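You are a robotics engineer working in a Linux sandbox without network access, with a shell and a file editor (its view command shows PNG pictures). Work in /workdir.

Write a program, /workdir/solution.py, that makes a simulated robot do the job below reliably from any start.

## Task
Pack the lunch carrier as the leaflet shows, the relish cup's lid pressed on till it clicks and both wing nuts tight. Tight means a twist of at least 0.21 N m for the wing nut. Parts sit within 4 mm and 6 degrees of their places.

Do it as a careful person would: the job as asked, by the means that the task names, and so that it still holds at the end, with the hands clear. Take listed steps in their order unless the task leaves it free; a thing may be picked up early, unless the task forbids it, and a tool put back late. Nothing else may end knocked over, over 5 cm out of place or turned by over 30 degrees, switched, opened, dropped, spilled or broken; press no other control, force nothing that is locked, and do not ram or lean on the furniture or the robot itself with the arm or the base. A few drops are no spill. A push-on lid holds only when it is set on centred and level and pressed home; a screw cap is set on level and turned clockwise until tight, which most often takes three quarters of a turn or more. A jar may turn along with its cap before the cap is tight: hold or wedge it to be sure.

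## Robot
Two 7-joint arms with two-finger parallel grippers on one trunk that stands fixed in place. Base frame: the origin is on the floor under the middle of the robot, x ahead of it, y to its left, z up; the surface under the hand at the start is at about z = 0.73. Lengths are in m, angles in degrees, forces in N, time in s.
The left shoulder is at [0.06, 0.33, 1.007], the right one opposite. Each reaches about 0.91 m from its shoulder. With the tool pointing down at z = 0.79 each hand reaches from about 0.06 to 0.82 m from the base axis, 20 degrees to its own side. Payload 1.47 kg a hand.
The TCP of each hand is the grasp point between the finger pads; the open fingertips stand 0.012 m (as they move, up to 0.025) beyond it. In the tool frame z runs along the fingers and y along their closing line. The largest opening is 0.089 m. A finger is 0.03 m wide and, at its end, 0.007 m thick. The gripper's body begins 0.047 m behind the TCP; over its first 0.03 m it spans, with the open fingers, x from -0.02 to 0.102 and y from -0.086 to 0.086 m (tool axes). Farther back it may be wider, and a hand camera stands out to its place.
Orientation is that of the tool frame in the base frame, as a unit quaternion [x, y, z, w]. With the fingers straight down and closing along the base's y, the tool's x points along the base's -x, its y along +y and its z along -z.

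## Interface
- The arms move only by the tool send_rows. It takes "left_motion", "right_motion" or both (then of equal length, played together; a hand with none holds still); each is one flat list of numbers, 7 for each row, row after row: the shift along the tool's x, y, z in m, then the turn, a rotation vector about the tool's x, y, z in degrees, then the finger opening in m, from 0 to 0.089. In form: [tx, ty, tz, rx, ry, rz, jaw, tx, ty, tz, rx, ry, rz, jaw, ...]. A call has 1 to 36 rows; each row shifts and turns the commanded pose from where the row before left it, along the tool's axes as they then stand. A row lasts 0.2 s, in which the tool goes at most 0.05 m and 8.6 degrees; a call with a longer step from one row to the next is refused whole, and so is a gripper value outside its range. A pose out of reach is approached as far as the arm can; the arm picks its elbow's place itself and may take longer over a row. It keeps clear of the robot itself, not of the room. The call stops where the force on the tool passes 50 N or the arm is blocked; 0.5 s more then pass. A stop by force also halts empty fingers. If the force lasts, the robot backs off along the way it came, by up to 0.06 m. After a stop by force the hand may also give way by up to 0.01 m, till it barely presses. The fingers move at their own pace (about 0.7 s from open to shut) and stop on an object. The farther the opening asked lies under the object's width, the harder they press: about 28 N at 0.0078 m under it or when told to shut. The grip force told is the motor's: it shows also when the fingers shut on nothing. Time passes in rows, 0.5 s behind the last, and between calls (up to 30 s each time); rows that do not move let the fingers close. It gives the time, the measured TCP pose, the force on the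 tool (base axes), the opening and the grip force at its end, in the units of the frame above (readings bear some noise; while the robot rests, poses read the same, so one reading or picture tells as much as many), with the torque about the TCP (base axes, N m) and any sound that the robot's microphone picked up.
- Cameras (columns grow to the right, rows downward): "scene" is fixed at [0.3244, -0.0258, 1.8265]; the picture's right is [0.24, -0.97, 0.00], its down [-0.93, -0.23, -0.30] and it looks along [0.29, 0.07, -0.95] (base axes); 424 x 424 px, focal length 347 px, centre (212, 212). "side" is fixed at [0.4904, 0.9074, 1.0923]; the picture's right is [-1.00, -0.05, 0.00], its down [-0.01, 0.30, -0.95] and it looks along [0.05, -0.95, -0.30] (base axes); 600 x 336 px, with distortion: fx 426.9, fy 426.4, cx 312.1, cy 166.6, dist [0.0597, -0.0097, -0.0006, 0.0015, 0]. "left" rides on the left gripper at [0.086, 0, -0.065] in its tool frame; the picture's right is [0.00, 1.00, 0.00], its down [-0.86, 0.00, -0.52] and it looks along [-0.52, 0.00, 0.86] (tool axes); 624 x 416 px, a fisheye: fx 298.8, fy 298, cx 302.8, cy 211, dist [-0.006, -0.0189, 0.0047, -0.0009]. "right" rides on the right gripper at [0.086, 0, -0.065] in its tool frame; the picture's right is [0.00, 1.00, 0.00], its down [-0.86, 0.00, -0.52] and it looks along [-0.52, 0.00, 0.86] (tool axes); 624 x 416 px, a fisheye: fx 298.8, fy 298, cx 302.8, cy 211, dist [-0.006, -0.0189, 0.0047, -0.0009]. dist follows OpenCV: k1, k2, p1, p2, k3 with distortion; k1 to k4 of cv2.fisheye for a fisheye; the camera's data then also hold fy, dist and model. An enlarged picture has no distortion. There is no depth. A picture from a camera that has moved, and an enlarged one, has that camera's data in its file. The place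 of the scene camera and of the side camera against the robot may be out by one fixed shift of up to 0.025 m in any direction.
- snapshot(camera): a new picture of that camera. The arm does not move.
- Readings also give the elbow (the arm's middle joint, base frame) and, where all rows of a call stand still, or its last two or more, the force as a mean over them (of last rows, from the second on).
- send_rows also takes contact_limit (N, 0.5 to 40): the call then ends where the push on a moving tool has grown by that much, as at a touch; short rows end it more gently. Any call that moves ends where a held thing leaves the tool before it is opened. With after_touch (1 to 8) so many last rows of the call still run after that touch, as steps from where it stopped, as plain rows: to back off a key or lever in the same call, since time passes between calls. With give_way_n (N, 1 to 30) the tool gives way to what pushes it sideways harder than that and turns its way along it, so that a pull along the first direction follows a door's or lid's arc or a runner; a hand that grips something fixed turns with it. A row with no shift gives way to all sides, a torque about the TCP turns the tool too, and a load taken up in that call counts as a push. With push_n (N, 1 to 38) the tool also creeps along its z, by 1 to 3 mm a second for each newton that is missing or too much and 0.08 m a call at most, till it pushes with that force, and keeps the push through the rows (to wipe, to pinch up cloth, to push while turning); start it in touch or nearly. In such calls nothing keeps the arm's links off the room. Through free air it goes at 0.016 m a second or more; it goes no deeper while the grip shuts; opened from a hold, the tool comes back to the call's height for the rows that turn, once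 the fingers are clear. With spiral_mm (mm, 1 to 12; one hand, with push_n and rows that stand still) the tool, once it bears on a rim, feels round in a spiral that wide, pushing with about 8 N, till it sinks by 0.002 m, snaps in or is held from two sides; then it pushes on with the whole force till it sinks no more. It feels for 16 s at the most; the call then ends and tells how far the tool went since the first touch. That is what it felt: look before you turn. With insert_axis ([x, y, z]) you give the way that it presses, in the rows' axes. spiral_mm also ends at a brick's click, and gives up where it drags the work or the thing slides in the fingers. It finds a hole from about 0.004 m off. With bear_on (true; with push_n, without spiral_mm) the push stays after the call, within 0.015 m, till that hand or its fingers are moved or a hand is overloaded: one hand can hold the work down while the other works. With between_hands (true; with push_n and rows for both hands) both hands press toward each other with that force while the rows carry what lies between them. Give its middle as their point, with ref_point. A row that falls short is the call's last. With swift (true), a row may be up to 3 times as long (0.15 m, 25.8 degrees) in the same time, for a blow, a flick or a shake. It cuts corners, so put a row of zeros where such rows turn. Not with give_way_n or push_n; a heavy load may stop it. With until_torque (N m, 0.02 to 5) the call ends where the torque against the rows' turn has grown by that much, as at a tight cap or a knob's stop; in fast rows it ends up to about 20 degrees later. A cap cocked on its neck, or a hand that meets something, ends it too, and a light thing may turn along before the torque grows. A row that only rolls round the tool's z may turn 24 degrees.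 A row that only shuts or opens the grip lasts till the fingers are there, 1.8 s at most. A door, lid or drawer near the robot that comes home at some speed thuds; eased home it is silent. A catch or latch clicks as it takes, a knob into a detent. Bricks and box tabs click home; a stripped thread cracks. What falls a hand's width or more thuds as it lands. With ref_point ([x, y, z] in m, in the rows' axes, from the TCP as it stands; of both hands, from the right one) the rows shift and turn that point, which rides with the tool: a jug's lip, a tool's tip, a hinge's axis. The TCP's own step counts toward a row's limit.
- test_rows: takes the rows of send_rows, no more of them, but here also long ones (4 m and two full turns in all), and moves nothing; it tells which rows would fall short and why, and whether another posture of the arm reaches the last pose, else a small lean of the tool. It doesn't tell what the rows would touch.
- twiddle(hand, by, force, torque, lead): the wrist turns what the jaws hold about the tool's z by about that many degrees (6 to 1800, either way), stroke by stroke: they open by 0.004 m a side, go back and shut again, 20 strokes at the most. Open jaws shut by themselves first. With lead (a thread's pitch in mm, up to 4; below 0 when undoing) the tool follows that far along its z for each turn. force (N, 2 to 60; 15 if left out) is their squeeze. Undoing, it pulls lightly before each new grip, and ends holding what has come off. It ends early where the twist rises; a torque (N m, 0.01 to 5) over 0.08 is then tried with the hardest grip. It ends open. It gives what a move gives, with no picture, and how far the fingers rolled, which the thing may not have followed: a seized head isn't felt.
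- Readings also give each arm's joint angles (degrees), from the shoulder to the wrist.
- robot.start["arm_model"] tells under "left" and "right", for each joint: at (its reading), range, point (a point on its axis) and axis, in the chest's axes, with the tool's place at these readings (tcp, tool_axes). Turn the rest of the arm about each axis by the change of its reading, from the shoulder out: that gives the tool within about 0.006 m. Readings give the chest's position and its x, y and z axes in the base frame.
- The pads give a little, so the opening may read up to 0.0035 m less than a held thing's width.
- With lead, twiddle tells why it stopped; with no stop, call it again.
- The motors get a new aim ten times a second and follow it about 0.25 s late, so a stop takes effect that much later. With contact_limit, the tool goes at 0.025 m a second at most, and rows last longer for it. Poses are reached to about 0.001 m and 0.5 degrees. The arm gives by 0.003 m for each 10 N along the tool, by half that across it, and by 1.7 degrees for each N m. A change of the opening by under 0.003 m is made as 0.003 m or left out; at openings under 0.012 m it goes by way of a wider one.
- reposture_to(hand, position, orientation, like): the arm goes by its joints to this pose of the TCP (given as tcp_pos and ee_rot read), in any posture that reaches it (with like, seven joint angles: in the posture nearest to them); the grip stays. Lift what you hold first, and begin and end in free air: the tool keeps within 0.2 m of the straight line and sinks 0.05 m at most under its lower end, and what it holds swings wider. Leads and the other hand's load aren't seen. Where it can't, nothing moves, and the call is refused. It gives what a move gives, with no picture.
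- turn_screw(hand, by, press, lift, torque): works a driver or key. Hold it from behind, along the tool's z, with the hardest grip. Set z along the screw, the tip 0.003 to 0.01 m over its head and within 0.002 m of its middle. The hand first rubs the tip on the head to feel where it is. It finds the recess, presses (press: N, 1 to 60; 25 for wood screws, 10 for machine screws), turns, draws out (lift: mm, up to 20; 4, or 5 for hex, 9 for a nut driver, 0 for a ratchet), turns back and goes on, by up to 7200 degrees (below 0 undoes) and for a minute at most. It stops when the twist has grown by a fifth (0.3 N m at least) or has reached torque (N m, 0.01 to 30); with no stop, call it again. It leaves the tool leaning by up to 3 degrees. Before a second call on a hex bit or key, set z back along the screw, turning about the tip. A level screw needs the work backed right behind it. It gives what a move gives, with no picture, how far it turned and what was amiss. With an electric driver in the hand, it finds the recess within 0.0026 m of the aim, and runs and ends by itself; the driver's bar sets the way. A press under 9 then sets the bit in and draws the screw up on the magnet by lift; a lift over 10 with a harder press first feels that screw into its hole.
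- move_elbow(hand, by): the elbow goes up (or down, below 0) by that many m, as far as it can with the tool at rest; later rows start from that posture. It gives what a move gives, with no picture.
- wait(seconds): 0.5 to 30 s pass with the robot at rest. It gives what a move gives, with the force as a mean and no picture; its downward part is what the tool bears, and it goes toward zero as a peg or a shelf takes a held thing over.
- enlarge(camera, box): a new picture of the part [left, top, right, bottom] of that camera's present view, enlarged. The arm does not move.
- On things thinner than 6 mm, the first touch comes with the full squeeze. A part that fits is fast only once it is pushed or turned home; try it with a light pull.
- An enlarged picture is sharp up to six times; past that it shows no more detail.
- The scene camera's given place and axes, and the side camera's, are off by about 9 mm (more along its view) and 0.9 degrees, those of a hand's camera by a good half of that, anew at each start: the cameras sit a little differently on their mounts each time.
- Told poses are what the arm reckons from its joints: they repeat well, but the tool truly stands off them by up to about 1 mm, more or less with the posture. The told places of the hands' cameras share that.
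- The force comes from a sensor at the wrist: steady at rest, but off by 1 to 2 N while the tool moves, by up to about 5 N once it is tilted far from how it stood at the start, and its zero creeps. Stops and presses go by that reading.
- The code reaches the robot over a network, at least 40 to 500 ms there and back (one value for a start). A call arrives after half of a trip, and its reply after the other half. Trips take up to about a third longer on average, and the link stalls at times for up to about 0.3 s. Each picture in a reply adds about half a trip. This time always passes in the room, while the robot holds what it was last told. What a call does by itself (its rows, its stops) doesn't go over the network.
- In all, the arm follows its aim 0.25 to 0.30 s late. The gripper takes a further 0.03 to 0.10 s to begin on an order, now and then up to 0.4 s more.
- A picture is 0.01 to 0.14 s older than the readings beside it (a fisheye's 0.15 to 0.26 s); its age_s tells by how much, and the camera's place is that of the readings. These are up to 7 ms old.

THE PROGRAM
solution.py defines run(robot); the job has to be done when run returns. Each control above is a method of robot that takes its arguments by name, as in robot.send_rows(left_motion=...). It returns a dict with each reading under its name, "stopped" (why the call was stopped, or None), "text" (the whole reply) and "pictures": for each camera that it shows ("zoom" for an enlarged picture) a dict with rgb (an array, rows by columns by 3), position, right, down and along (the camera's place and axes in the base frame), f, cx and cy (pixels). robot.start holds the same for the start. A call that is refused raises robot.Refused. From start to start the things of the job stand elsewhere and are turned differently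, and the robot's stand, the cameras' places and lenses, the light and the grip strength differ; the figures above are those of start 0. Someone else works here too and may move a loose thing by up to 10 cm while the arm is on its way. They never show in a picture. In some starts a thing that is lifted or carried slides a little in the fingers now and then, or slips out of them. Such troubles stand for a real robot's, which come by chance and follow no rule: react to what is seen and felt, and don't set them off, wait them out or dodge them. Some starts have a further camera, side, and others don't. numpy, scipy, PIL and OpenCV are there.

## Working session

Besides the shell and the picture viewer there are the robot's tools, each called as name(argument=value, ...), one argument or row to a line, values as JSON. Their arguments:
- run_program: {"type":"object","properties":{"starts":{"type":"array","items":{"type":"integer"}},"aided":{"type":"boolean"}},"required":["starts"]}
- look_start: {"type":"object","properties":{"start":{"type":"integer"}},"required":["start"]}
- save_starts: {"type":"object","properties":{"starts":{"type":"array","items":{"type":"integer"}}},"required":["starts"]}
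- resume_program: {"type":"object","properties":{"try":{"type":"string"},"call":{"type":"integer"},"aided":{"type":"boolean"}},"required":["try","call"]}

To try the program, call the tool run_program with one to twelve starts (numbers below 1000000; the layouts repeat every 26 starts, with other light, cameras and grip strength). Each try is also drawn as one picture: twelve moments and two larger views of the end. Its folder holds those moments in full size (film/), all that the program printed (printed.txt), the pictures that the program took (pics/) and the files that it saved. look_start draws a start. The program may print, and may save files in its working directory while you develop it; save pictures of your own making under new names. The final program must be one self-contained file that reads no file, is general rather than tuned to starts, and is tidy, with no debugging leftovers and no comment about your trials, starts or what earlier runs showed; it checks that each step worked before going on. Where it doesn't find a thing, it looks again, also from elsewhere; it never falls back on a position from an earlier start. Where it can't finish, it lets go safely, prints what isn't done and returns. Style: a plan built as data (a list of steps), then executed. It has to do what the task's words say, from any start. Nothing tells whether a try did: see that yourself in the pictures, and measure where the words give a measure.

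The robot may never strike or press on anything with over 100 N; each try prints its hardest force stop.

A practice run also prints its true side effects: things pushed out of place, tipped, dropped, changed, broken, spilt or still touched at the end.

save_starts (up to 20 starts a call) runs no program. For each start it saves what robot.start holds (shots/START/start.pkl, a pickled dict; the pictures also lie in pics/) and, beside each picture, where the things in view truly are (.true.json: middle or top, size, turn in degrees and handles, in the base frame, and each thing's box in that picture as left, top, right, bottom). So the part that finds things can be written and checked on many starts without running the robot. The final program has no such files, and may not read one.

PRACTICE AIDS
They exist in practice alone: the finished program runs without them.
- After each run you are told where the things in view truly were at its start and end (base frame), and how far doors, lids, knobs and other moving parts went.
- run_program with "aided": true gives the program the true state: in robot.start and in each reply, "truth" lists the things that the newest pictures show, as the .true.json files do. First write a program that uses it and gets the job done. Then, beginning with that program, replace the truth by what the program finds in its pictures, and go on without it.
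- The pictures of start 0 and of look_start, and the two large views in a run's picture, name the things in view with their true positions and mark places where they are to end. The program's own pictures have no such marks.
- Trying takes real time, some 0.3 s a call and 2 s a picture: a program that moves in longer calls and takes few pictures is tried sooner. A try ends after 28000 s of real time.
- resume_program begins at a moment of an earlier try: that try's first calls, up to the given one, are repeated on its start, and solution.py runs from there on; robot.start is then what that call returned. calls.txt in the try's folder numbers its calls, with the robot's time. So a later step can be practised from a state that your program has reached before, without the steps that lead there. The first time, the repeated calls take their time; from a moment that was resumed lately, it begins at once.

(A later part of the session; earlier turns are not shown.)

```bash
cd /workdir; mkdir -p dev; cat > dev/montage.py <<'E'
import pickle,json,sys,numpy as np
from PIL import Image, ImageDraw
cam=sys.argv[1]; ids=eval(sys.argv[2]); cols=int(sys.argv[3])
ims=[]
for i in ids:
    s=pickle.load(open(f'/workdir/shots/{i}/start.pkl','rb'))
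    if cam not in s['pictures']: continue
    im=Image.fromarray(s['pictures'][cam]['rgb']); ImageDraw.Draw(im).text((3,3),str(i),fill=(255,255,0)); ims.append(im)
w=max(i.width for i in ims);h=max(i.height for i in ims)
M=Image.new('RGB',(w*cols,h*((len(ims)+cols-1)//cols)))
for k,im in enumerate(ims): M.paste(im,((k%cols)*w,(k//cols)*h))
M.save('/tmp/m.png')
E
python3 dev/montage.py scene "range(12)" 4
cat > /tmp/a.py <<'E'
import pickle,json,glob
for i in range(40):
    T={}
    for f in glob.glob(f'shots/{i}/pics/*.true.json'):
        for t in json.load(open(f))['things']: T[(t['name'],tuple(t['centre']))]=t
    s=pickle.load(open(f'shots/{i}/start.pkl','rb'))
    print(i, len(s['pictures']), s['left_tcp_pos'],s['right_tcp_pos'],s['left_ee_rot'],s['right_ee_rot'], round(s['pictures']['scene']['f']), s['pictures']['left']['f'],s['pictures']['left']['cx'])
    if i>=20 and i<30:
      print('   ',' | '.join(f"{t['name'].replace('lunch ','').replace('carrier ','')} {t['centre']} {t['yaw']:.0f} {t['tilt']}" for k,t in sorted(T.items())))
E
python3 /tmp/a.py
```

```text
0 4 [0.4318, 0.3125, 1.0339] [0.5214, -0.0824, 0.9795] [0.001, 1.0, 0.0, 0.0] [0.0, 1.0, 0.0, 0.0] 347 298.8 302.8
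1 4 [0.4204, 0.4185, 1.0463] [0.4624, 0.0143, 1.0726] [-0.001, 1.0, -0.001, 0.001] [0.0, 1.0, 0.0, 0.0] 420 298.8 302.8
2 4 [0.4295, 0.39, 1.0361] [0.4628, -0.0097, 1.0549] [0.0, 1.0, 0.0, 0.0] [0.0, 1.0, 0.001, 0.0] 328 298.8 302.8
3 4 [0.4048, 0.2242, 1.0427] [0.3834, -0.077, 1.0642] [0.0, 1.0, 0.0, 0.0] [-0.001, 1.0, -0.001, 0.0] 417 298.8 302.8
4 4 [0.4323, 0.1655, 1.0324] [0.442, -0.1372, 0.9896] [0.001, 1.0, 0.0, 0.001] [0.0, 1.0, 0.0, 0.0] 368 298.8 302.8
5 4 [0.4216, 0.1908, 1.0758] [0.4344, -0.1601, 1.0696] [0.0, 1.0, 0.0, 0.0] [0.001, 1.0, 0.0, 0.001] 353 298.8 302.8
6 4 [0.3886, 0.2527, 1.0672] [0.3889, -0.0469, 1.0773] [0.002, 1.0, 0.001, 0.0] [0.0, 1.0, 0.0, 0.0] 573 298.8 302.8
7 4 [0.4102, 0.2147, 1.0794] [0.4597, -0.6565, 1.0352] [0.0, 1.0, 0.0, -0.001] [0.0, 1.0, 0.0, 0.0] 379 298.8 302.8
8 4 [0.4451, 0.2952, 1.0307] [0.4486, -0.1137, 1.0324] [0.0, 1.0, 0.0, 0.0] [0.001, 1.0, 0.0, -0.001] 369 298.8 302.8
9 4 [0.5171, 0.4111, 0.9864] [0.4604, -0.0454, 0.976] [0.001, 1.0, 0.0, 0.001] [-0.001, 1.0, 0.0, 0.001] 548 298.8 302.8
10 4 [0.4296, 0.1734, 1.043] [0.4411, -0.1406, 1.0362] [0.0, 1.0, 0.0, 0.0] [0.0, 1.0, 0.0, 0.001] 356 298.8 302.8
11 4 [0.4125, 0.2096, 1.0287] [0.3833, -0.0837, 1.0592] [-0.001, 1.0, 0.0, 0.0] [0.0, 1.0, -0.001, 0.001] 362 298.8 302.8
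12 4 [0.4594, 0.2519, 1.0459] [0.3719, -0.123, 1.0828] [0.0, 1.0, 0.0, 0.0] [0.0, 1.0, 0.0, 0.0] 359 298.8 302.8
13 4 [0.4284, 0.3187, 1.0193] [0.4596, -0.0547, 1.0045] [0.001, 1.0, 0.0, 0.001] [0.0, 1.0, 0.0, 0.0] 428 298.8 302.8
14 4 [0.4285, 0.1746, 1.0563] [0.4458, -0.1243, 1.0062] [0.0, 1.0, 0.001, 0.0] [0.0, 1.0, 0.0, 0.0] 391 298.8 302.8
15 4 [0.3724, 0.2754, 1.0719] [0.4622, -0.0198, 0.9836] [0.0, 1.0, 0.001, 0.0] [0.0, 1.0, 0.0, 0.0] 424 298.8 302.8
16 4 [0.408, 0.278, 1.0304] [0.4392, -0.1481, 0.999] [0.0, 1.0, 0.0, -0.001] [0.001, 1.0, 0.0, 0.0] 507 298.8 302.8
17 4 [0.3869, 0.2539, 1.0854] [0.4561, -0.0783, 1.0384] [0.0, 1.0, 0.0, 0.0] [0.0, 1.0, 0.0, 0.0] 369 298.8 302.8
18 4 [0.4411, 0.3581, 1.025] [0.4536, -0.0925, 0.9758] [-0.002, 1.0, -0.002, 0.0] [0.0, 1.0, 0.0, 0.0] 385 298.8 302.8
19 4 [0.4006, 0.2315, 1.0607] [0.4494, -0.11, 1.0456] [0.0, 1.0, 0.0, 0.0] [0.0, 1.0, 0.0, 0.0] 442 298.8 302.8
20 4 [0.4536, 0.272, 1.0127] [0.4542, -0.0876, 1.0083] [0.0, 1.0, 0.0, 0.0] [0.0, 1.0, 0.0, 0.0] 378 298.8 302.8
    blue pan [0.56, -0.39, 0.759] 0 0 | frame [0.59, -0.03, 0.83] -90 0 | handle [0.735, -0.26, 0.778] -90 0 | green pan [0.519, -0.225, 0.759] -29 0 | pan lid [0.741, 0.335, 0.751] -91 0 | parts board [0.63, -0.315, 0.734] -90 0 | parts board [0.637, 0.257, 0.734] -91 0 | red pan [0.565, 0.184, 0.759] -1 0 | relish cup [0.741, 0.22, 0.75] -91 0 | relish cup lid [0.739, 0.138, 0.744] -91 0 | wing nut [0.679, -0.348, 0.745] 68 90 | wing nut [0.76, -0.415, 0.747] -90 0 | yellow pan [0.557, 0.404, 0.759] 101 0
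21 4 [0.4338, 0.3188, 1.0276] [0.5192, -0.0755, 1.0455] [0.0, 1.0, 0.0, 0.0] [0.0, 1.0, 0.0, -0.001] 372 298.8 302.8
    blue pan [0.56, -0.34, 0.759] 0 0 | frame [0.578, 0.003, 0.83] -90 0 | handle [0.735, -0.21, 0.778] -90 0 | green pan [0.528, -0.191, 0.759] -10 0 | pan lid [0.733, 0.385, 0.751] -90 0 | parts board [0.63, -0.265, 0.734] -90 0 | parts board [0.63, 0.305, 0.734] -90 0 | red pan [0.56, 0.23, 0.759] 0 0 | relish cup [0.735, 0.27, 0.75] -90 0 | relish cup lid [0.735, 0.188, 0.744] -90 0 | wing nut [0.672, -0.357, 0.745] -84 90 | wing nut [0.782, -0.365, 0.745] -170 90 | yellow pan [0.565, 0.464, 0.759] 59 10
22 4 [0.4044, 0.3407, 1.0346] [0.4579, -0.067, 0.9917] [0.0, 1.0, 0.0, 0.001] [0.0, 1.0, 0.0, -0.001] 410 298.8 302.8
    blue pan [0.56, -0.34, 0.759] 0 0 | frame [0.535, 0.011, 0.83] -66 0 | handle [0.735, -0.21, 0.778] -90 0 | green pan [0.56, -0.19, 0.759] 0 0 | pan lid [0.733, 0.385, 0.751] -90 0 | parts board [0.63, -0.265, 0.734] -90 0 | parts board [0.63, 0.305, 0.734] -90 0 | red pan [0.56, 0.23, 0.759] 0 0 | relish cup [0.735, 0.27, 0.75] -90 0 | relish cup lid [0.735, 0.188, 0.744] -90 0 | wing nut [0.703, -0.34, 0.745] -20 90 | wing nut [0.781, -0.302, 0.745] 177 90 | yellow pan [0.543, 0.416, 0.759] -150 0
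23 4 [0.3735, 0.3819, 1.0699] [0.4627, -0.0162, 0.9973] [0.0, 1.0, 0.0, 0.0] [0.001, 1.0, 0.0, 0.0] 389 298.8 302.8
    blue pan [0.56, -0.29, 0.759] 0 0 | frame [0.553, 0.109, 0.83] 12 0 | handle [0.735, -0.16, 0.778] -90 0 | green pan [0.522, -0.113, 0.759] 23 0 | pan lid [0.733, 0.435, 0.751] -90 0 | parts board [0.63, -0.215, 0.734] -90 0 | parts board [0.63, 0.355, 0.734] -90 0 | red pan [0.506, 0.31, 0.759] -174 0 | relish cup [0.735, 0.32, 0.75] -90 0 | relish cup lid [0.735, 0.238, 0.744] -90 0 | wing nut [0.656, -0.205, 0.745] 37 90 | wing nut [0.773, -0.23, 0.745] 62 90 | yellow pan [0.55, 0.505, 0.759] -138 0
24 4 [0.3708, 0.2763, 1.0823] [0.4605, -0.0466, 1.0026] [0.001, 1.0, 0.0, 0.0] [0.0, 1.0, 0.0, 0.0] 582 298.8 302.8
    blue pan [0.509, -0.36, 0.759] -10 0 | frame [0.579, 0.035, 0.83] -2 0 | handle [0.735, -0.21, 0.778] -90 0 | green pan [0.528, -0.208, 0.759] 4 0 | pan lid [0.731, 0.382, 0.751] -90 0 | parts board [0.628, 0.302, 0.734] -90 0 | parts board [0.63, -0.265, 0.734] -90 0 | red pan [0.529, 0.247, 0.759] -175 0 | relish cup [0.733, 0.267, 0.75] -90 0 | relish cup lid [0.733, 0.185, 0.744] -90 0 | wing nut [0.76, -0.365, 0.747] -90 0 | wing nut [0.776, -0.318, 0.745] 142 90 | yellow pan [0.514, 0.439, 0.759] -62 0
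25 4 [0.438, 0.3133, 1.0299] [0.3899, -0.0362, 1.0552] [0.0, 1.0, 0.0, 0.0] [0.0, 1.0, 0.0, 0.0] 379 298.8 302.8
    blue pan [0.59, -0.311, 0.759] 29 0 | frame [0.543, 0.086, 0.83] 104 0 | handle [0.735, -0.16, 0.778] -90 0 | green pan [0.56, -0.14, 0.759] 0 0 | pan lid [0.733, 0.435, 0.751] -90 0 | parts board [0.63, -0.215, 0.734] -90 0 | parts board [0.63, 0.355, 0.734] -90 0 | red pan [0.56, 0.28, 0.759] 0 0 | relish cup [0.735, 0.32, 0.75] -90 0 | relish cup lid [0.735, 0.238, 0.744] -90 0 | wing nut [0.76, -0.315, 0.747] -90 0 | wing nut [0.785, -0.259, 0.745] -109 90 | yellow pan [0.56, 0.43, 0.759] 0 0
26 4 [0.4312, 0.3152, 1.034] [0.4842, -0.624, 0.9996] [0.0, 1.0, 0.0, 0.0] [0.001, 1.0, 0.001, 0.0] 432 298.8 302.8
    blue pan [0.529, -0.406, 0.759] 154 0 | frame [0.586, -0.031, 0.83] -96 0 | handle [0.735, -0.26, 0.778] -90 0 | green pan [0.56, -0.24, 0.759] 0 0 | pan lid [0.733, 0.335, 0.751] -90 0 | parts board [0.63, -0.315, 0.734] -90 0 | parts board [0.63, 0.255, 0.734] -90 0 | red pan [0.56, 0.18, 0.759] 0 0 | relish cup [0.748, 0.238, 0.75] 87 0 | relish cup lid [0.735, 0.138, 0.744] -90 0 | wing nut [0.694, -0.328, 0.745] -32 90 | wing nut [0.722, -0.376, 0.745] 38 90 | yellow pan [0.504, 0.374, 0.759] -144 0
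27 4 [0.4033, 0.339, 1.0303] [0.3896, -0.0378, 1.0473] [0.002, 1.0, 0.002, -0.001] [0.001, 1.0, 0.0, 0.0] 401 298.8 302.8
    blue pan [0.518, -0.248, 0.759] 20 0 | frame [0.572, 0.125, 0.83] -107 0 | handle [0.735, -0.11, 0.778] -90 0 | green pan [0.568, -0.062, 0.759] -174 0 | pan lid [0.741, 0.481, 0.751] -91 0 | parts board [0.63, -0.165, 0.734] -90 0 | parts board [0.636, 0.403, 0.734] -91 0 | red pan [0.507, 0.346, 0.759] -35 0 | relish cup [0.741, 0.366, 0.75] -91 0 | relish cup lid [0.739, 0.284, 0.744] -91 0 | wing nut [0.754, -0.254, 0.745] -122 90 | wing nut [0.784, -0.19, 0.745] 141 90 | yellow pan [0.529, 0.549, 0.759] 152 0
28 4 [0.4369, 0.4854, 1.0541] [0.5249, 0.0041, 1.0089] [0.0, 1.0, 0.0, 0.0] [0.0, 1.0, 0.0, 0.0] 357 298.8 302.8
    blue pan [0.541, -0.226, 0.759] 178 0 | frame [0.542, 0.107, 0.83] -96 0 | handle [0.735, -0.11, 0.778] -90 0 | green pan [0.543, -0.098, 0.759] 0 0 | pan lid [0.731, 0.478, 0.751] -94 0 | parts board [0.622, 0.406, 0.734] -94 0 | parts board [0.63, -0.165, 0.734] -90 0 | red pan [0.547, 0.336, 0.759] -4 0 | relish cup [0.724, 0.363, 0.75] -94 0 | relish cup lid [0.718, 0.281, 0.744] -94 0 | wing nut [0.666, -0.238, 0.745] 60 90 | wing nut [0.675, -0.167, 0.745] -130 90 | yellow pan [0.509, 0.547, 0.759] 91 0
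29 4 [0.3644, 0.2858, 1.0855] [0.4456, -0.1245, 0.9842] [-0.001, 1.0, -0.001, 0.0] [0.0, 1.0, 0.0, 0.0] 436 298.8 302.8
    blue pan [0.532, -0.399, 0.759] -4 0 | frame [0.535, -0.014, 0.83] 108 0 | handle [0.735, -0.26, 0.778] -90 0 | green pan [0.537, -0.221, 0.759] -155 0 | pan lid [0.733, 0.335, 0.751] -90 0 | parts board [0.63, -0.315, 0.734] -90 0 | parts board [0.63, 0.255, 0.734] -90 0 | red pan [0.545, 0.192, 0.759] -166 0 | relish cup [0.735, 0.22, 0.75] -90 0 | relish cup lid [0.735, 0.138, 0.744] -90 0 | wing nut [0.654, -0.376, 0.745] -7 90 | wing nut [0.787, -0.296, 0.745] -172 90 | yellow pan [0.522, 0.399, 0.759] -103 0
30 4 [0.4803, 0.234, 0.9957] [0.4465, -0.1215, 1.0338] [0.0, 1.0, 0.001, 0.001] [0.0, 1.0, 0.0, 0.0] 342 298.8 302.8
31 4 [0.43, 0.1721, 1.0419] [0.4227, -0.1882, 1.082] [0.0, 1.0, 0.001, 0.001] [0.0, 1.0, 0.0, 0.001] 371 298.8 302.8
32 4 [0.4922, 0.4068, 1.0065] [0.3862, -0.0639, 1.0802] [0.0, 1.0, 0.0, 0.0] [0.0, 1.0, 0.0, 0.0] 512 298.8 302.8
33 4 [0.4091, 0.2171, 1.0825] [0.3785, -0.101, 1.0754] [0.0, 1.0, 0.0, 0.0] [0.0, 1.0, -0.001, 0.0] 405 298.8 302.8
34 4 [0.4173, 0.2001, 1.0454] [0.4805, -0.6293, 1.0362] [0.001, 1.0, 0.0, 0.0] [0.0, 1.0, 0.0, 0.0] 444 298.8 302.8
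35 4 [0.3739, 0.2726, 1.0842] [0.3866, -0.0668, 1.0547] [0.0, 1.0, 0.0, 0.0] [0.002, 1.0, 0.0, 0.001] 379 298.8 302.8
36 4 [0.4158, 0.2033, 1.0676] [0.4297, -0.172, 1.0499] [0.0, 1.0, 0.0, 0.0] [0.001, 1.0, 0.0, 0.001] 394 298.8 302.8
37 4 [0.4149, 0.2046, 1.0451] [0.4837, -0.1018, 1.0543] [0.0, 1.0, 0.003, 0.002] [0.0, 1.0, 0.0, 0.0] 355 298.8 302.8
38 4 [0.4129, 0.2095, 1.061] [0.4375, -0.1498, 1.0534] [0.0, 1.0, 0.0, 0.0] [-0.001, 1.0, 0.0, 0.001] 394 298.8 302.8
39 4 [0.3745, 0.3293, 1.0797] [0.4488, -0.1136, 1.0183] [-0.001, 1.0, -0.001, 0.0] [0.0, 1.0, 0.001, 0.0] 382 298.8 302.8
```

View /tmp/m.png

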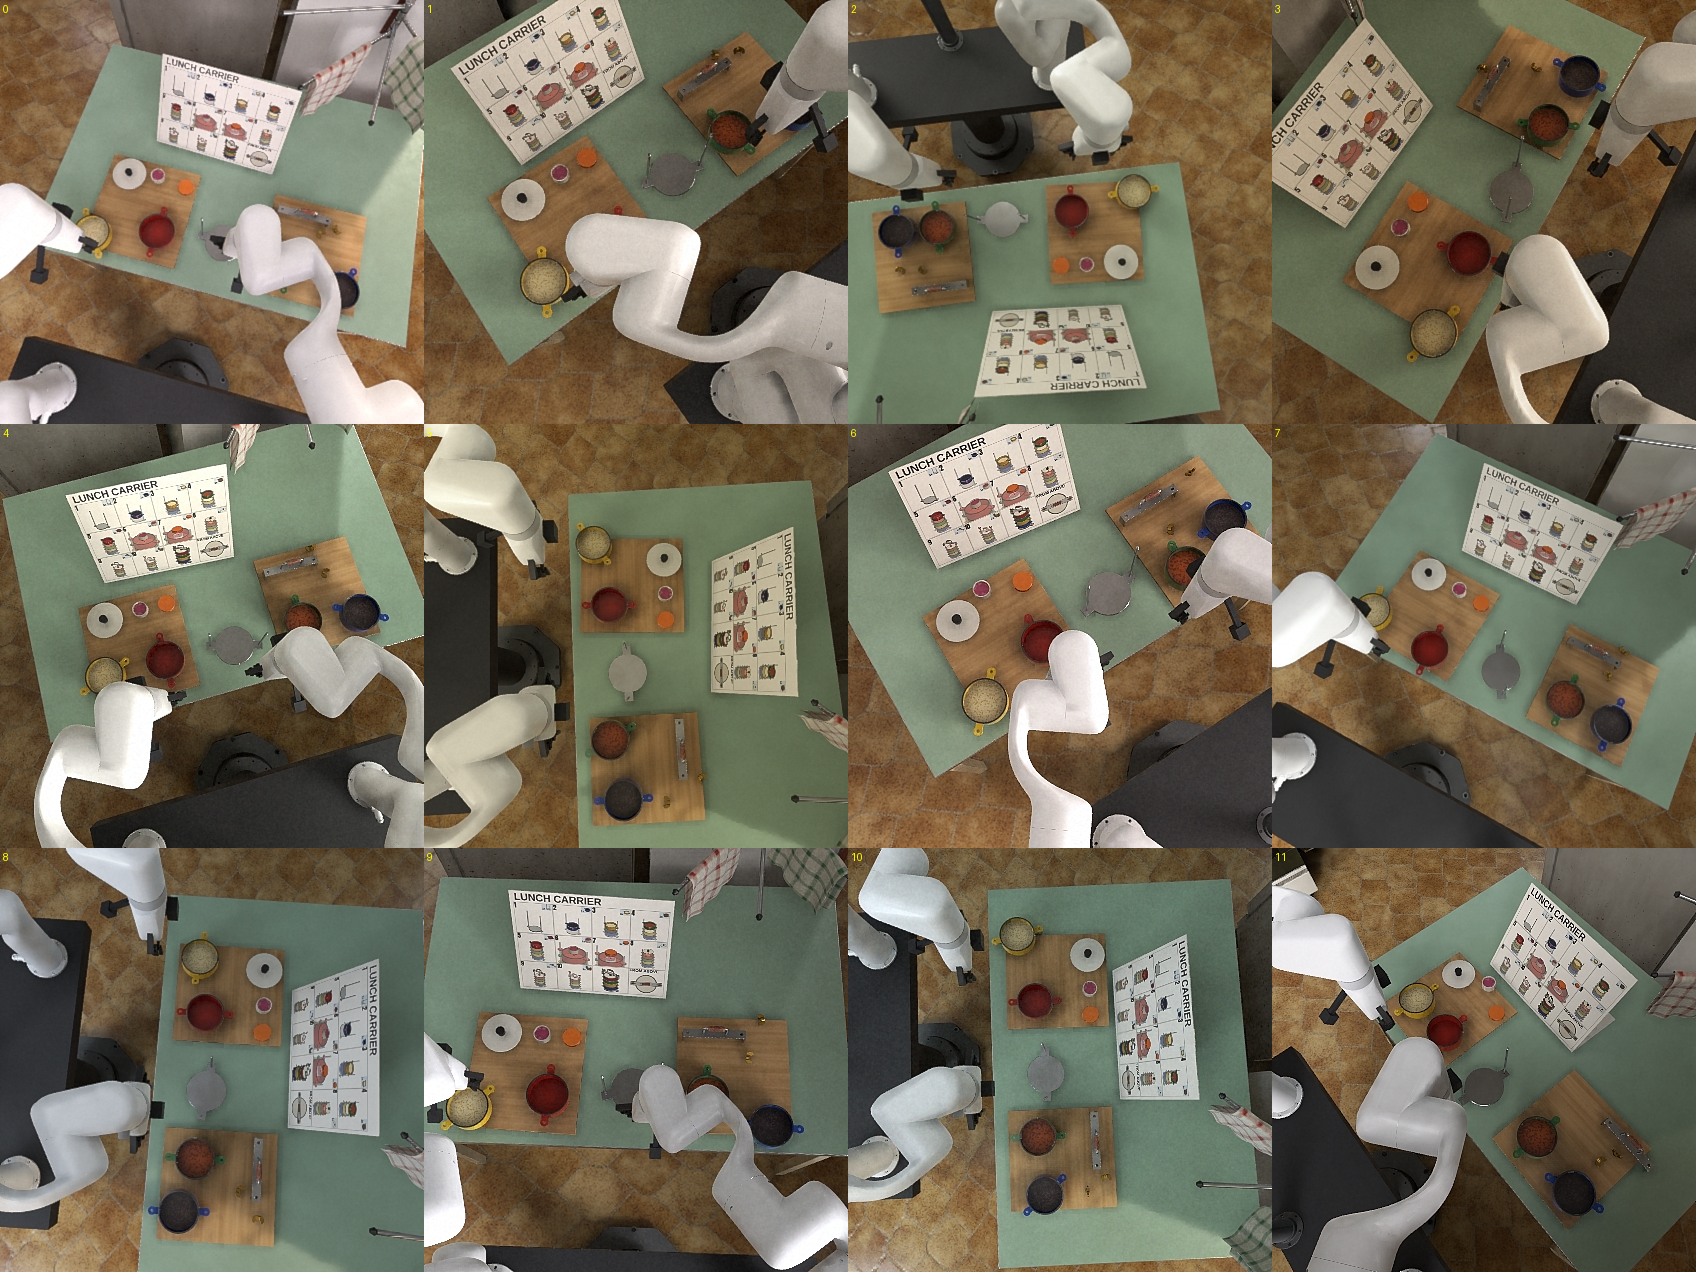

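```bash
cd /workdir; cat > solution.py <<'E'
import numpy as np
from PIL import Image
def run(robot):
    p=robot.start['pictures']['scene']
    def px(P):
        d=np.array(P)-p['position']; z=d@p['along']
        return p['cx']+p['f']*(d@p['right'])/z, p['cy']+p['f']*(d@p['down'])/z
    for i,b in enumerate([[50,30,240,160],[50,30,150,100],[140,30,240,100],[50,90,150,160],[140,90,240,160]]):
        r=robot.enlarge(camera='scene',box=b)
        z=r['pictures']['zoom']; print({k:(v if k!='rgb' else v.shape) for k,v in z.items()}); print(r['text'])
        Image.fromarray(z['rgb']).save(f'z{i}.png')
E
```

```text
(no output)
```

run_program(
  starts=[9],
)

```text
start 9: the program ran to its end; ended at 1 s after 5 calls; force stops 0; side effects: none; picture: runs/003_start9/film.png
truly, at the start (base frame, m): carrier frame middle [0.58, 0.009, 0.83], turned -75.0 degrees; blue lunch pan middle [0.484, -0.355, 0.759], turned 85.0 degrees; yellow lunch pan middle [0.507, 0.44, 0.759], turned -46.0 degrees; green lunch pan middle [0.56, -0.19, 0.759], turned 0.0 degrees; red lunch pan middle [0.547, 0.233, 0.759], turned -2.0 degrees; relish cup middle [0.724, 0.265, 0.75], turned -92.0 degrees; lunch pan lid middle [0.727, 0.38, 0.751], turned -92.0 degrees; carrier handle middle [0.735, -0.21, 0.778], turned -90.0 degrees; relish cup lid middle [0.721, 0.184, 0.744], turned -92.0 degrees; wing nut middle [0.791, -0.345, 0.745], turned -167.0 degrees; wing nut middle [0.678, -0.309, 0.745], turned -7.0 degrees; parts board middle [0.621, 0.305, 0.734], turned -92.0 degrees; parts board middle [0.63, -0.265, 0.734], turned -90.0 degrees
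truly, at the end (base frame, m): carrier frame middle [0.58, 0.009, 0.83], turned -75.0 degrees; blue lunch pan middle [0.484, -0.355, 0.759], turned 85.0 degrees; yellow lunch pan middle [0.507, 0.44, 0.759], turned -46.0 degrees; green lunch pan middle [0.56, -0.19, 0.759], turned 0.0 degrees; red lunch pan middle [0.547, 0.233, 0.759], turned -2.0 degrees; relish cup middle [0.724, 0.265, 0.75], turned -92.0 degrees; lunch pan lid middle [0.727, 0.38, 0.751], turned -92.0 degrees; carrier handle middle [0.735, -0.21, 0.778], turned -90.0 degrees; relish cup lid middle [0.721, 0.184, 0.744], turned -92.0 degrees; wing nut middle [0.791, -0.345, 0.745], turned -167.0 degrees; wing nut middle [0.678, -0.309, 0.745], turned -7.0 degrees; parts board middle [0.621, 0.305, 0.734], turned -92.0 degrees; parts board middle [0.63, -0.265, 0.734], turned -90.0 degrees
{'position': array([ 0.2164, -0.0039,  2.1672]), 'right': array([ 0.0308, -0.9995,  0.    ]), 'down': array([-0.9559, -0.0295, -0.2921]), 'along': array([ 0.292 ,  0.009 , -0.9564]), 'f': 1223.5, 'cx': 361.5, 'cy': 473.1, 'age_s': 0.13, 'rgb': (424, 424, 3)}
2.23 times; it has an f, cx and cy of its own
{'position': array([ 0.2164, -0.0039,  2.1672]), 'right': array([ 0.0308, -0.9995,  0.    ]), 'down': array([-0.9559, -0.0295, -0.2921]), 'along': array([ 0.292 ,  0.009 , -0.9564]), 'f': 2324.7, 'cx': 686.9, 'cy': 835.3, 'age_s': 0.121, 'rgb': (424, 424, 3)}
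4.24 times; it has an f, cx and cy of its own
{'position': array([ 0.2164, -0.0039,  2.1672]), 'right': array([ 0.0308, -0.9995,  0.    ]), 'down': array([-0.9559, -0.0295, -0.2921]), 'along': array([ 0.292 ,  0.009 , -0.9564]), 'f': 2324.7, 'cx': 305.3, 'cy': 835.3, 'age_s': 0.121, 'rgb': (424, 424, 3)}
4.24 times; it has an f, cx and cy of its own
{'position': array([ 0.2164, -0.0039,  2.1672]), 'right': array([ 0.0308, -0.9995,  0.    ]), 'down': array([-0.9559, -0.0295, -0.2921]), 'along': array([ 0.292 ,  0.009 , -0.9564]), 'f': 2324.7, 'cx': 686.9, 'cy': 580.9, 'age_s': 0.112, 'rgb': (424, 424, 3)}
4.24 times; it has an f, cx and cy of its own
{'position': array([ 0.2164, -0.0039,  2.1672]), 'right': array([ 0.0308, -0.9995,  0.    ]), 'down': array([-0.9559, -0.0295, -0.2921]), 'along': array([ 0.292 ,  0.009 , -0.9564]), 'f': 2324.7, 'cx': 305.3, 'cy': 580.9, 'age_s': 0.113, 'rgb': (424, 424, 3)}
4.24 times; it has an f, cx and cy of its own
```

```bash
cd /workdir; ls -R runs/003_start9; cat runs/003_start9/calls.txt; cat > dev/mont.py <<'E'
import sys
from PIL import Image, ImageDraw
cols=int(sys.argv[1]); sc=float(sys.argv[2])
ims=[]
for f in sys.argv[3:]:
    im=Image.open(f).convert('RGB')
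    if sc!=1: im=im.resize((int(im.width*sc),int(im.height*sc)),Image.LANCZOS)
    ImageDraw.Draw(im).text((3,3),'/'.join(f.split('/')[-3:]),fill=(255,255,0)); ims.append(im)
w=max(i.width for i in ims);h=max(i.height for i in ims)
M=Image.new('RGB',(w*cols,h*((len(ims)+cols-1)//cols)))
for k,im in enumerate(ims): M.paste(im,((k%cols)*w,(k//cols)*h))
M.save('/tmp/m.png')
E
python3 dev/mont.py 2 1.7 $(find runs/003_start9 -name 'z[1-4].png' | sort)
```

```text
runs/003_start9:
calls.txt
film
film.png
pics
printed.txt
solution.py
z0.png
z1.png
z2.png
z3.png
z4.png

runs/003_start9/film:
00_0s.png
01_0s.png
02_0s.png
03_0s.png
04_0s.png
05_0s.png
06_1s.png
07_1s.png
08_1s.png
09_1s.png
10_1s.png
11_1s.png

runs/003_start9/pics:
000_left.json
000_left.png
000_right.json
000_right.png
000_scene.json
000_scene.png
000_side.json
000_side.png
001_zoom.json
001_zoom.png
002_zoom.json
002_zoom.png
003_zoom.json
003_zoom.png
004_zoom.json
004_zoom.png
005_zoom.json
005_zoom.png
1 0.1 s enlarge
2 0.2 s enlarge
3 0.6 s enlarge
4 0.8 s enlarge
5 1.0 s enlarge
```

View /tmp/m.png

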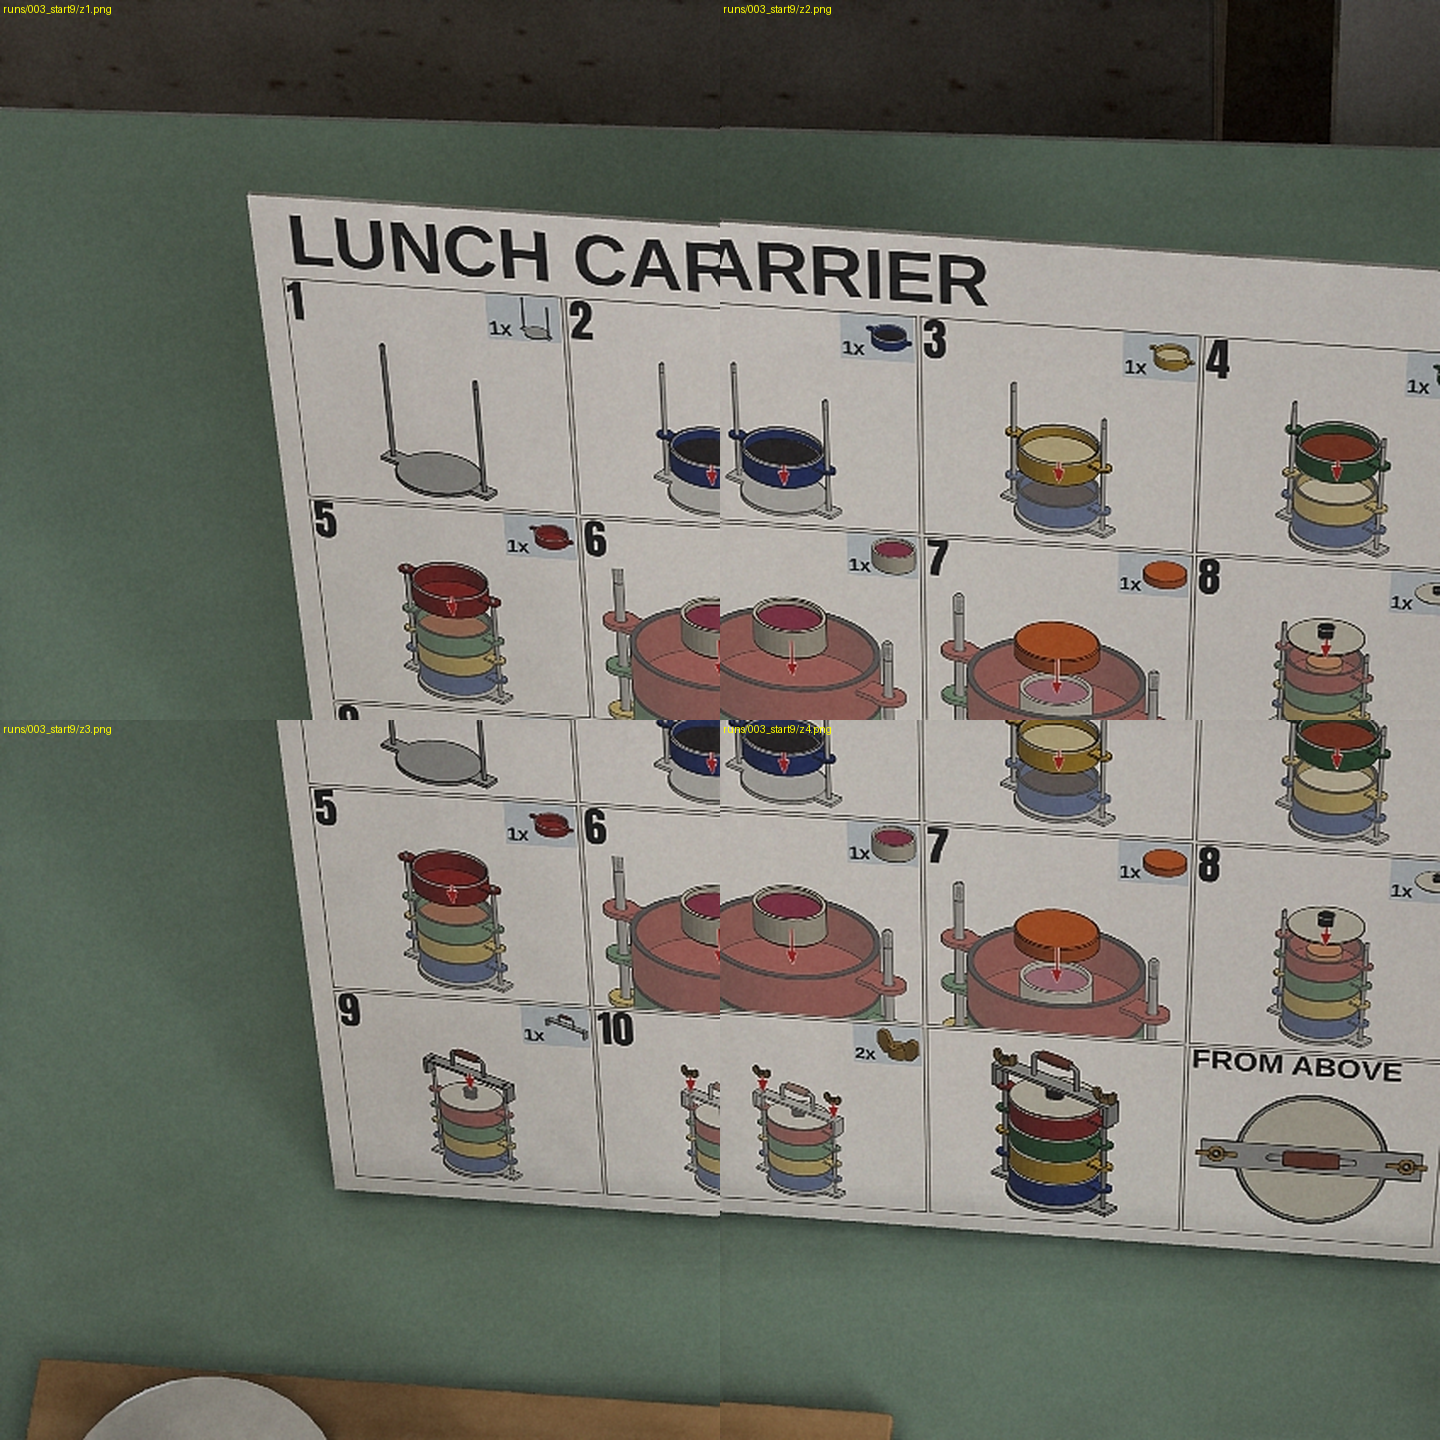

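```bash
cd /workdir; cat > dev/base.py <<'E'
import pickle, time
import numpy as np, cv2
from scipy.spatial.transform import Rotation as Rot
DOWN=np.diag([-1.,1,-1])
def rz(a): return Rot.from_euler('z',a,degrees=True).as_matrix()
def ry(a): return Rot.from_euler('y',a,degrees=True).as_matrix()
def rx(a): return Rot.from_euler('x',a,degrees=True).as_matrix()
class X:
    def __init__(s,robot):
        s.r=robot; s.last=robot.start; s.log=[]
        s.jaw={h:min(.089,s.last[h+'_opening']) for h in('left','right')}
    def pose(s,h): return np.array(s.last[h+'_tcp_pos']),Rot.from_quat(s.last[h+'_ee_rot']).as_matrix()
    def go(s,h,p,R,jaw=None,step=.04,turn=8,**kw):
        p0,R0=s.pose(h); p=np.array(p,float)
        if jaw is not None: s.jaw[h]=jaw
        rv=Rot.from_matrix(R0.T@R).as_rotvec()
        n=int(max(1,np.ceil(np.linalg.norm(p-p0)/step),np.ceil(np.degrees(np.linalg.norm(rv))/turn)))
        rows=[];Rc=R0
        for i in range(n):
            rows.append(list(Rc.T@(p-p0)/n)+list(np.degrees(rv)/n)+[s.jaw[h]]); Rc=Rc@Rot.from_rotvec(rv/n).as_matrix()
        for i in range(0,n,36):
            s.last=s.r.send_rows(**{h+'_motion':[float(v) for r in rows[i:i+36] for v in r]},**kw)
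        return s.last
    def snap(s,cam,tag=''):
        r=s.r.snapshot(camera=cam); p=r['pictures'][cam]; s.log.append((tag,cam,p,{k:v for k,v in s.last.items() if k!='pictures'},r.get('truth'))); return p
    def zoom(s,cam,box,tag=''):
        r=s.r.enlarge(camera=cam,box=[int(b) for b in box]); p=r['pictures']['zoom']; s.log.append((tag,cam+'_zoom',p,{k:v for k,v in s.last.items() if k!='pictures'},r.get('truth'))); return p
    def save(s): pickle.dump(s.log,open('log.pkl','wb'))
def proj(p,P):
    d=np.atleast_2d(P)-p['position']; x,y,z=d@p['right'],d@p['down'],d@p['along']
    if p.get('model')=='fisheye':
        r=np.hypot(x,y)+1e-12; t=np.arctan2(r,z); k=p['dist']; td=t*(1+k[0]*t**2+k[1]*t**4+k[2]*t**6+k[3]*t**8)
        return np.c_[p['cx']+p['f']*td*x/r,p['cy']+p['fy']*td*y/r]
    return np.c_[p['cx']+p['f']*x/z,p['cy']+p.get('fy',p['f'])*y/z]
def boxat(p,P,half):
    u,v=proj(p,P)[0]; h=half*p['f']/np.linalg.norm(np.array(P)-p['position']); H,W=p['rgb'].shape[:2]
    return [max(0,u-h*W/H),max(0,v-h),min(W,u+h*W/H),min(H,v+h)]
E
cat dev/base.py > solution.py; cat >> solution.py <<'E'
def run(robot):
    x=X(robot)
    print(robot.start['truth'])
    T={}
    for t in robot.start['truth']: T.setdefault(t['name'],[]).append(t)
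    c=lambda n,i=0: np.array(T[n][i]['centre'])
    t0=time.time()
    r=x.go('right',[.45,-.3,1.03],DOWN); print(time.time()-t0,r.keys(),list(r['pictures']),r['text'])
    def look(h,P,d,half,tag,R=DOWN):
        x.go(h,np.array(P)-R@np.array([0.0,0,d]),R)
        p=x.snap(h,tag); z=x.zoom(h,boxat(p,P,half),tag); print(tag,{k:(v if k!='rgb' else v.shape) for k,v in z.items()}, x.last[h+'_tcp_pos'],x.last[h+'_joint angles'])
    look('right',c('wing nut',0),.12,.02,'nut0')
    look('right',c('wing nut',1),.12,.02,'nut1')
    look('right',c('wing nut',1),.05,.02,'nut1')
    look('right',c('carrier handle'),.12,.08,'handle')
    look('right',c('green lunch pan'),.1,.09,'green')
    look('right',c('blue lunch pan'),.1,.09,'blue')
    x.go('right',[.45,-.3,1.03],DOWN)
    look('left',c('red lunch pan'),.1,.09,'red')
    look('left',c('relish cup'),.1,.03,'cup')
    look('left',c('relish cup lid'),.1,.03,'cuplid')
    look('left',c('lunch pan lid'),.1,.06,'lid')
    x.go('left',[.55,.25,1.03],DOWN)
    look('left',c('carrier frame'),.17,.1,'frame')
    p=x.snap('side')
    for n,hf in (('wing nut',.03),('carrier handle',.05),('yellow lunch pan',.06),('relish cup',.04),('relish cup lid',.04),('lunch pan lid',.04),('carrier frame',.11)):
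        x.zoom('side',boxat(p,c(n),hf),n)
    x.go('left',[.55,.4,.95],DOWN)
    x.snap('side');x.snap('right')
    x.go('left',[.55,.4,.95],DOWN@rz(90),jaw=.003)
    x.snap('side');x.snap('left')
    x.save()
E
```

```text
(no output)
```

run_program(
  starts=[6],
  aided=true,
)

```text
start 6: the program ran to its end; ended at 48 s after 50 calls; force stops 0; side effects: none; picture: runs/004_start6/film.png
truly, at the start (base frame, m): carrier frame middle [0.59, 0.013, 0.83], turned -83.0 degrees; blue lunch pan middle [0.588, -0.349, 0.759], turned 91.0 degrees; yellow lunch pan middle [0.51, 0.429, 0.759], turned 137.0 degrees; green lunch pan middle [0.53, -0.188, 0.759], turned 178.0 degrees; red lunch pan middle [0.56, 0.23, 0.759], turned 0.0 degrees; relish cup middle [0.77, 0.29, 0.75], turned -90.0 degrees; lunch pan lid middle [0.733, 0.385, 0.751], turned -90.0 degrees; carrier handle middle [0.735, -0.21, 0.778], turned -90.0 degrees; relish cup lid middle [0.735, 0.188, 0.744], turned -90.0 degrees; wing nut middle [0.649, -0.225, 0.745], turned -40.0 degrees; wing nut middle [0.76, -0.365, 0.747], turned -90.0 degrees; parts board middle [0.63, 0.305, 0.734], turned -90.0 degrees
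truly, at the end (base frame, m): carrier frame middle [0.59, 0.013, 0.83], turned -83.0 degrees; blue lunch pan middle [0.588, -0.349, 0.759], turned 91.0 degrees; yellow lunch pan middle [0.51, 0.429, 0.759], turned 137.0 degrees; green lunch pan middle [0.53, -0.188, 0.759], turned 178.0 degrees; red lunch pan middle [0.56, 0.23, 0.759], turned 0.0 degrees; relish cup middle [0.77, 0.29, 0.75], turned -90.0 degrees; lunch pan lid middle [0.733, 0.385, 0.751], turned -90.0 degrees; carrier handle middle [0.735, -0.21, 0.778], turned -90.0 degrees; relish cup lid middle [0.735, 0.188, 0.744], turned -90.0 degrees; wing nut middle [0.649, -0.225, 0.745], turned -40.0 degrees; wing nut middle [0.76, -0.365, 0.747], turned -90.0 degrees; parts board middle [0.63, 0.305, 0.734], turned -90.0 degrees; parts board middle [0.63, -0.265, 0.734], turned -90.0 degrees
truly, parts that move: second towel arm turns from 0 (shut) to 122 (open) degrees: 77 at the start, 77 to 77 on the way, 77 at the end
00e-04, -8.546e-01]), 'f': 408.1, 'cx': 310.2, 'cy': 373.4, 'age_s': 0.193, 'rgb': (624, 624, 3)} [0.7343, -0.2108, 0.8954] [-2.5, 52.3, 25.1, 54.4, -20.2, 76.9, -161.7]
green {'position': array([ 0.4458, -0.1863,  0.9243]), 'right': array([-8.0e-04,  1.0e+00, -1.5e-03]), 'down': array([0.8546, 0.0015, 0.5194]), 'along': array([ 0.5194, -0.0009, -0.8546]), 'f': 290.2, 'cx': 319.8, 'cy': 352.9, 'age_s': 0.174, 'rgb': (624, 624, 3)} [0.5309, -0.1868, 0.8595] [-15.7, 14.4, 34.0, 120.6, -10.9, 47.8, -155.2]
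blue {'position': array([ 0.5021, -0.3482,  0.9237]), 'right': array([-0.001 ,  1.    , -0.0015]), 'down': array([0.8545, 0.0017, 0.5194]), 'along': array([ 5.194e-01, -7.000e-04, -8.545e-01]), 'f': 292.2, 'cx': 314.9, 'cy': 347.4, 'age_s': 0.179, 'rgb': (624, 624, 3)} [0.5873, -0.3489, 0.8586] [-27.0, 20.2, 27.1, 112.2, -11.7, 50.3, -173.9]
red {'position': array([0.4737, 0.2305, 0.9233]), 'right': array([0.001 , 1.    , 0.0024]), 'down': array([ 0.8546, -0.002 ,  0.5192]), 'along': array([ 0.5191,  0.0016, -0.8546]), 'f': 293.5, 'cx': 317.4, 'cy': 344.1, 'age_s': 0.22, 'rgb': (624, 624, 3)} [0.5606, 0.2313, 0.86] [35.1, 16.6, -25.3, 116.3, 8.9, 49.1, -175.2]
cup {'position': array([0.6837, 0.2889, 0.9145]), 'right': array([-0.0011,  1.    , -0.0056]), 'down': array([0.8539, 0.0039, 0.5204]), 'along': array([ 0.5204, -0.0042, -0.8539]), 'f': 1236.0, 'cx': 299.7, 'cy': 399.1, 'age_s': 0.231, 'rgb': (624, 624, 3)} [0.7701, 0.2889, 0.8513] [1.6, 62.2, 4.4, 40.6, -3.7, 77.2, -175.5]
cuplid {'position': array([0.6489, 0.1891, 0.9064]), 'right': array([-0.001 ,  1.    , -0.0058]), 'down': array([0.8535, 0.0039, 0.5211]), 'along': array([ 0.5211, -0.0043, -0.8535]), 'f': 1228.4, 'cx': 315.4, 'cy': 392.0, 'age_s': 0.225, 'rgb': (624, 624, 3)} [0.7355, 0.1888, 0.8432] [8.6, 53.1, 5.8, 58.2, -4.7, 68.6, -166.2]
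lid {'position': array([0.6463, 0.3817, 0.915 ]), 'right': array([-0.0034,  1.    ,  0.0025]), 'down': array([0.857 , 0.0016, 0.5154]), 'along': array([ 0.5153,  0.0039, -0.857 ]), 'f': 556.0, 'cx': 300.9, 'cy': 350.2, 'age_s': 0.228, 'rgb': (624, 624, 3)} [0.7321, 0.3826, 0.8512] [-18.1, 50.6, 23.4, 64.5, -19.4, 68.7, -175.2]
frame {'position': array([0.5038, 0.0139, 1.0644]), 'right': array([8.e-04, 1.e+00, 9.e-04]), 'down': array([ 0.8548, -0.0011,  0.5189]), 'along': array([ 5.189e-01,  4.000e-04, -8.548e-01]), 'f': 381.6, 'cx': 316.2, 'cy': 421.5, 'age_s': 0.202, 'rgb': (624, 624, 3)} [0.5898, 0.0146, 1.0005] [6.4, 34.1, 37.1, 70.8, -20.1, 81.5, -138.5]
```

```bash
cd /workdir; head -c 5000 runs/004_start6/printed.txt | tail -c 2600; ls runs/004_start6/pics | wc -l; cat > dev/showlog.py <<'E'
import sys,pickle
from PIL import Image, ImageDraw
L=pickle.load(open(sys.argv[1]+'/log.pkl','rb'))
if len(sys.argv)<3:
    for i,l in enumerate(L): print(i,l[0],l[1],l[2]['rgb'].shape)
    sys.exit()
ids=eval(sys.argv[2]); cols=int(sys.argv[3]); sc=float(sys.argv[4]) if len(sys.argv)>4 else 1
ims=[]
for i in ids:
    im=Image.fromarray(L[i][2]['rgb'])
    if sc!=1: im=im.resize((int(im.width*sc),int(im.height*sc)),Image.LANCZOS)
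    ImageDraw.Draw(im).text((3,3),f'{i} {L[i][0]} {L[i][1]}',fill=(255,255,0)); ims.append(im)
w=max(i.width for i in ims);h=max(i.height for i in ims)
M=Image.new('RGB',(w*cols,h*((len(ims)+cols-1)//cols)))
for k,im in enumerate(ims): M.paste(im,((k%cols)*w,(k//cols)*h))
M.save('/tmp/m.png')
E
python3 dev/showlog.py runs/004_start6 | tr '\n' ';'; python3 dev/showlog.py runs/004_start6 "[1,3,5,7,9,13,15,17,19]" 3 0.9
```

```text
, -38.2, 125.3, -22.6, 86.7, -143.7]
left_elbow: [0.0309, 0.479, 1.2629]
right_tcp_pos: [0.4495, -0.3006, 1.0295]
right_ee_rot: [-0.001, 1.0, 0.001, 0.0]
right_force: [0.3, -0.3, 0.2]
right_wrist_torque: [0.04, 0.05, 0.0]
right_opening: 0.0888
right_grasp_force: 0.0
right_joint angles: [23.4, -17.8, -16.7, 123.9, -5.2, 73.2, -171.2]
right_elbow: [0.028, -0.3601, 1.3012]
right joints allow a turn about the tool's z of: [360.0, -10.0]
chest position: [-0.0002, -0.0001, 1.007]
chest axes: [[1.0, -0.0001, 0.0001], [0.0001, 1.0, -0.0001], [-0.0001, 0.0001, 1.0]]
nut0 {'position': array([ 0.5635, -0.2252,  0.9309]), 'right': array([-5.e-04,  1.e+00, -1.e-03]), 'down': array([0.8545, 0.001 , 0.5195]), 'along': array([ 5.195e-01, -6.000e-04, -8.545e-01]), 'f': 2069.1, 'cx': 310.5, 'cy': 556.8, 'age_s': 0.186, 'rgb': (624, 624, 3)} [0.6491, -0.2252, 0.8656] [21.1, 30.9, -13.6, 92.6, 8.2, 57.5, -175.0]
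nut1 {'position': array([ 0.6745, -0.3653,  0.9327]), 'right': array([-7.0e-04,  1.0e+00, -1.5e-03]), 'down': array([0.8546, 0.0015, 0.5192]), 'along': array([ 0.5192, -0.001 , -0.8546]), 'f': 2069.1, 'cx': 310.5, 'cy': 556.8, 'age_s': 0.165, 'rgb': (624, 624, 3)} [0.7602, -0.3654, 0.8677] [-12.8, 58.9, 23.3, 46.6, -20.3, 77.6, -175.7]
nut1 {'position': array([ 0.6742, -0.3645,  0.8615]), 'right': array([-7.0e-04,  1.0e+00, -1.7e-03]), 'down': array([0.8546, 0.0015, 0.5192]), 'along': array([ 0.5192, -0.0011, -0.8546]), 'f': 1426.6, 'cx': 321.1, 'cy': 162.4, 'age_s': 0.194, 'rgb': (624, 624, 3)} [0.7607, -0.3653, 0.7986] [-13.7, 61.9, 22.6, 52.7, -21.4, 68.6, -174.5]
handle {'position': array([ 0.6487, -0.2107,  0.9605]), 'right': array([-5.0e-04,  1.0e+00, -1.1e-03]), 'down': array([0.8546, 0.001 , 0.5193]), 'along': array([ 5.193e-01, -7.000e-04, -8.546e-01]), 'f': 408.1, 'cx': 310.2, 'cy': 373.4, 'age_s': 0.193, 'rgb': (624, 624, 3)} [0.7343, -0.2108, 0.8954] [-2.5, 52.3, 25.1, 54.4, -20.2, 76.9, -161.7]
green {'position': array([ 0.4458, -0.1863,  0.9243]), 'right': array([-8.0e-04,  1.0e+00, -1.5e-03]), 'down': array([0.8546, 0.0015, 0.5194]), 'along': array([ 0.5194, -0.0009, -0.8546]), 'f': 290.2, 'cx': 319.8, 'cy': 352.9, 'age_s': 0.174, 'rgb': (624, 624, 3)} [0.5309, -0.1868, 0.8595] [-15.7, 14.4, 34.0, 120.6, -10.9, 47.8, -155.2]
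blue {'position': array([ 0.5021, -0.3482,  0.9237]), 'right': array([-0.001 ,  1.    , -0.0015]), 'down': array([0.8545, 0.0017, 0.5194]), 'along': array([ 5.194e-01, -7.000e-04, -8.545e-01]), 'f': 292.2, 'cx': 314.9, 'cy': 347.4, 'age_s': 0.179, 'rgb': (624, 624, 3)} [0.5873, -0.3489, 0.8586] [-27.0, 20.2, 27.1, 112.2, -11.7, 5076
0 nut0 right (416, 624, 3);1 nut0 right_zoom (624, 624, 3);2 nut1 right (416, 624, 3);3 nut1 right_zoom (624, 624, 3);4 nut1 right (416, 624, 3);5 nut1 right_zoom (624, 624, 3);6 handle right (416, 624, 3);7 handle right_zoom (624, 624, 3);8 green right (416, 624, 3);9 green right_zoom (624, 624, 3);10 blue right (416, 624, 3);11 blue right_zoom (624, 624, 3);12 red left (416, 624, 3);13 red left_zoom (624, 624, 3);14 cup left (416, 624, 3);15 cup left_zoom (624, 624, 3);16 cuplid left (416, 624, 3);17 cuplid left_zoom (624, 624, 3);18 lid left (416, 624, 3);19 lid left_zoom (624, 624, 3);20 frame left (416, 624, 3);21 frame left_zoom (624, 624, 3);22  side (336, 600, 3);23 wing nut side_zoom (332, 600, 3);24 carrier handle side_zoom (332, 600, 3);25 yellow lunch pan side_zoom (332, 600, 3);26 relish cup side_zoom (332, 600, 3);27 relish cup lid side_zoom (332, 600, 3);28 lunch pan lid side_zoom (332, 600, 3);29 carrier frame side_zoom (332, 600, 3);30  side (336, 600, 3);31  right (416, 624, 3);32  side (336, 600, 3);33  left (416, 624, 3);
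```

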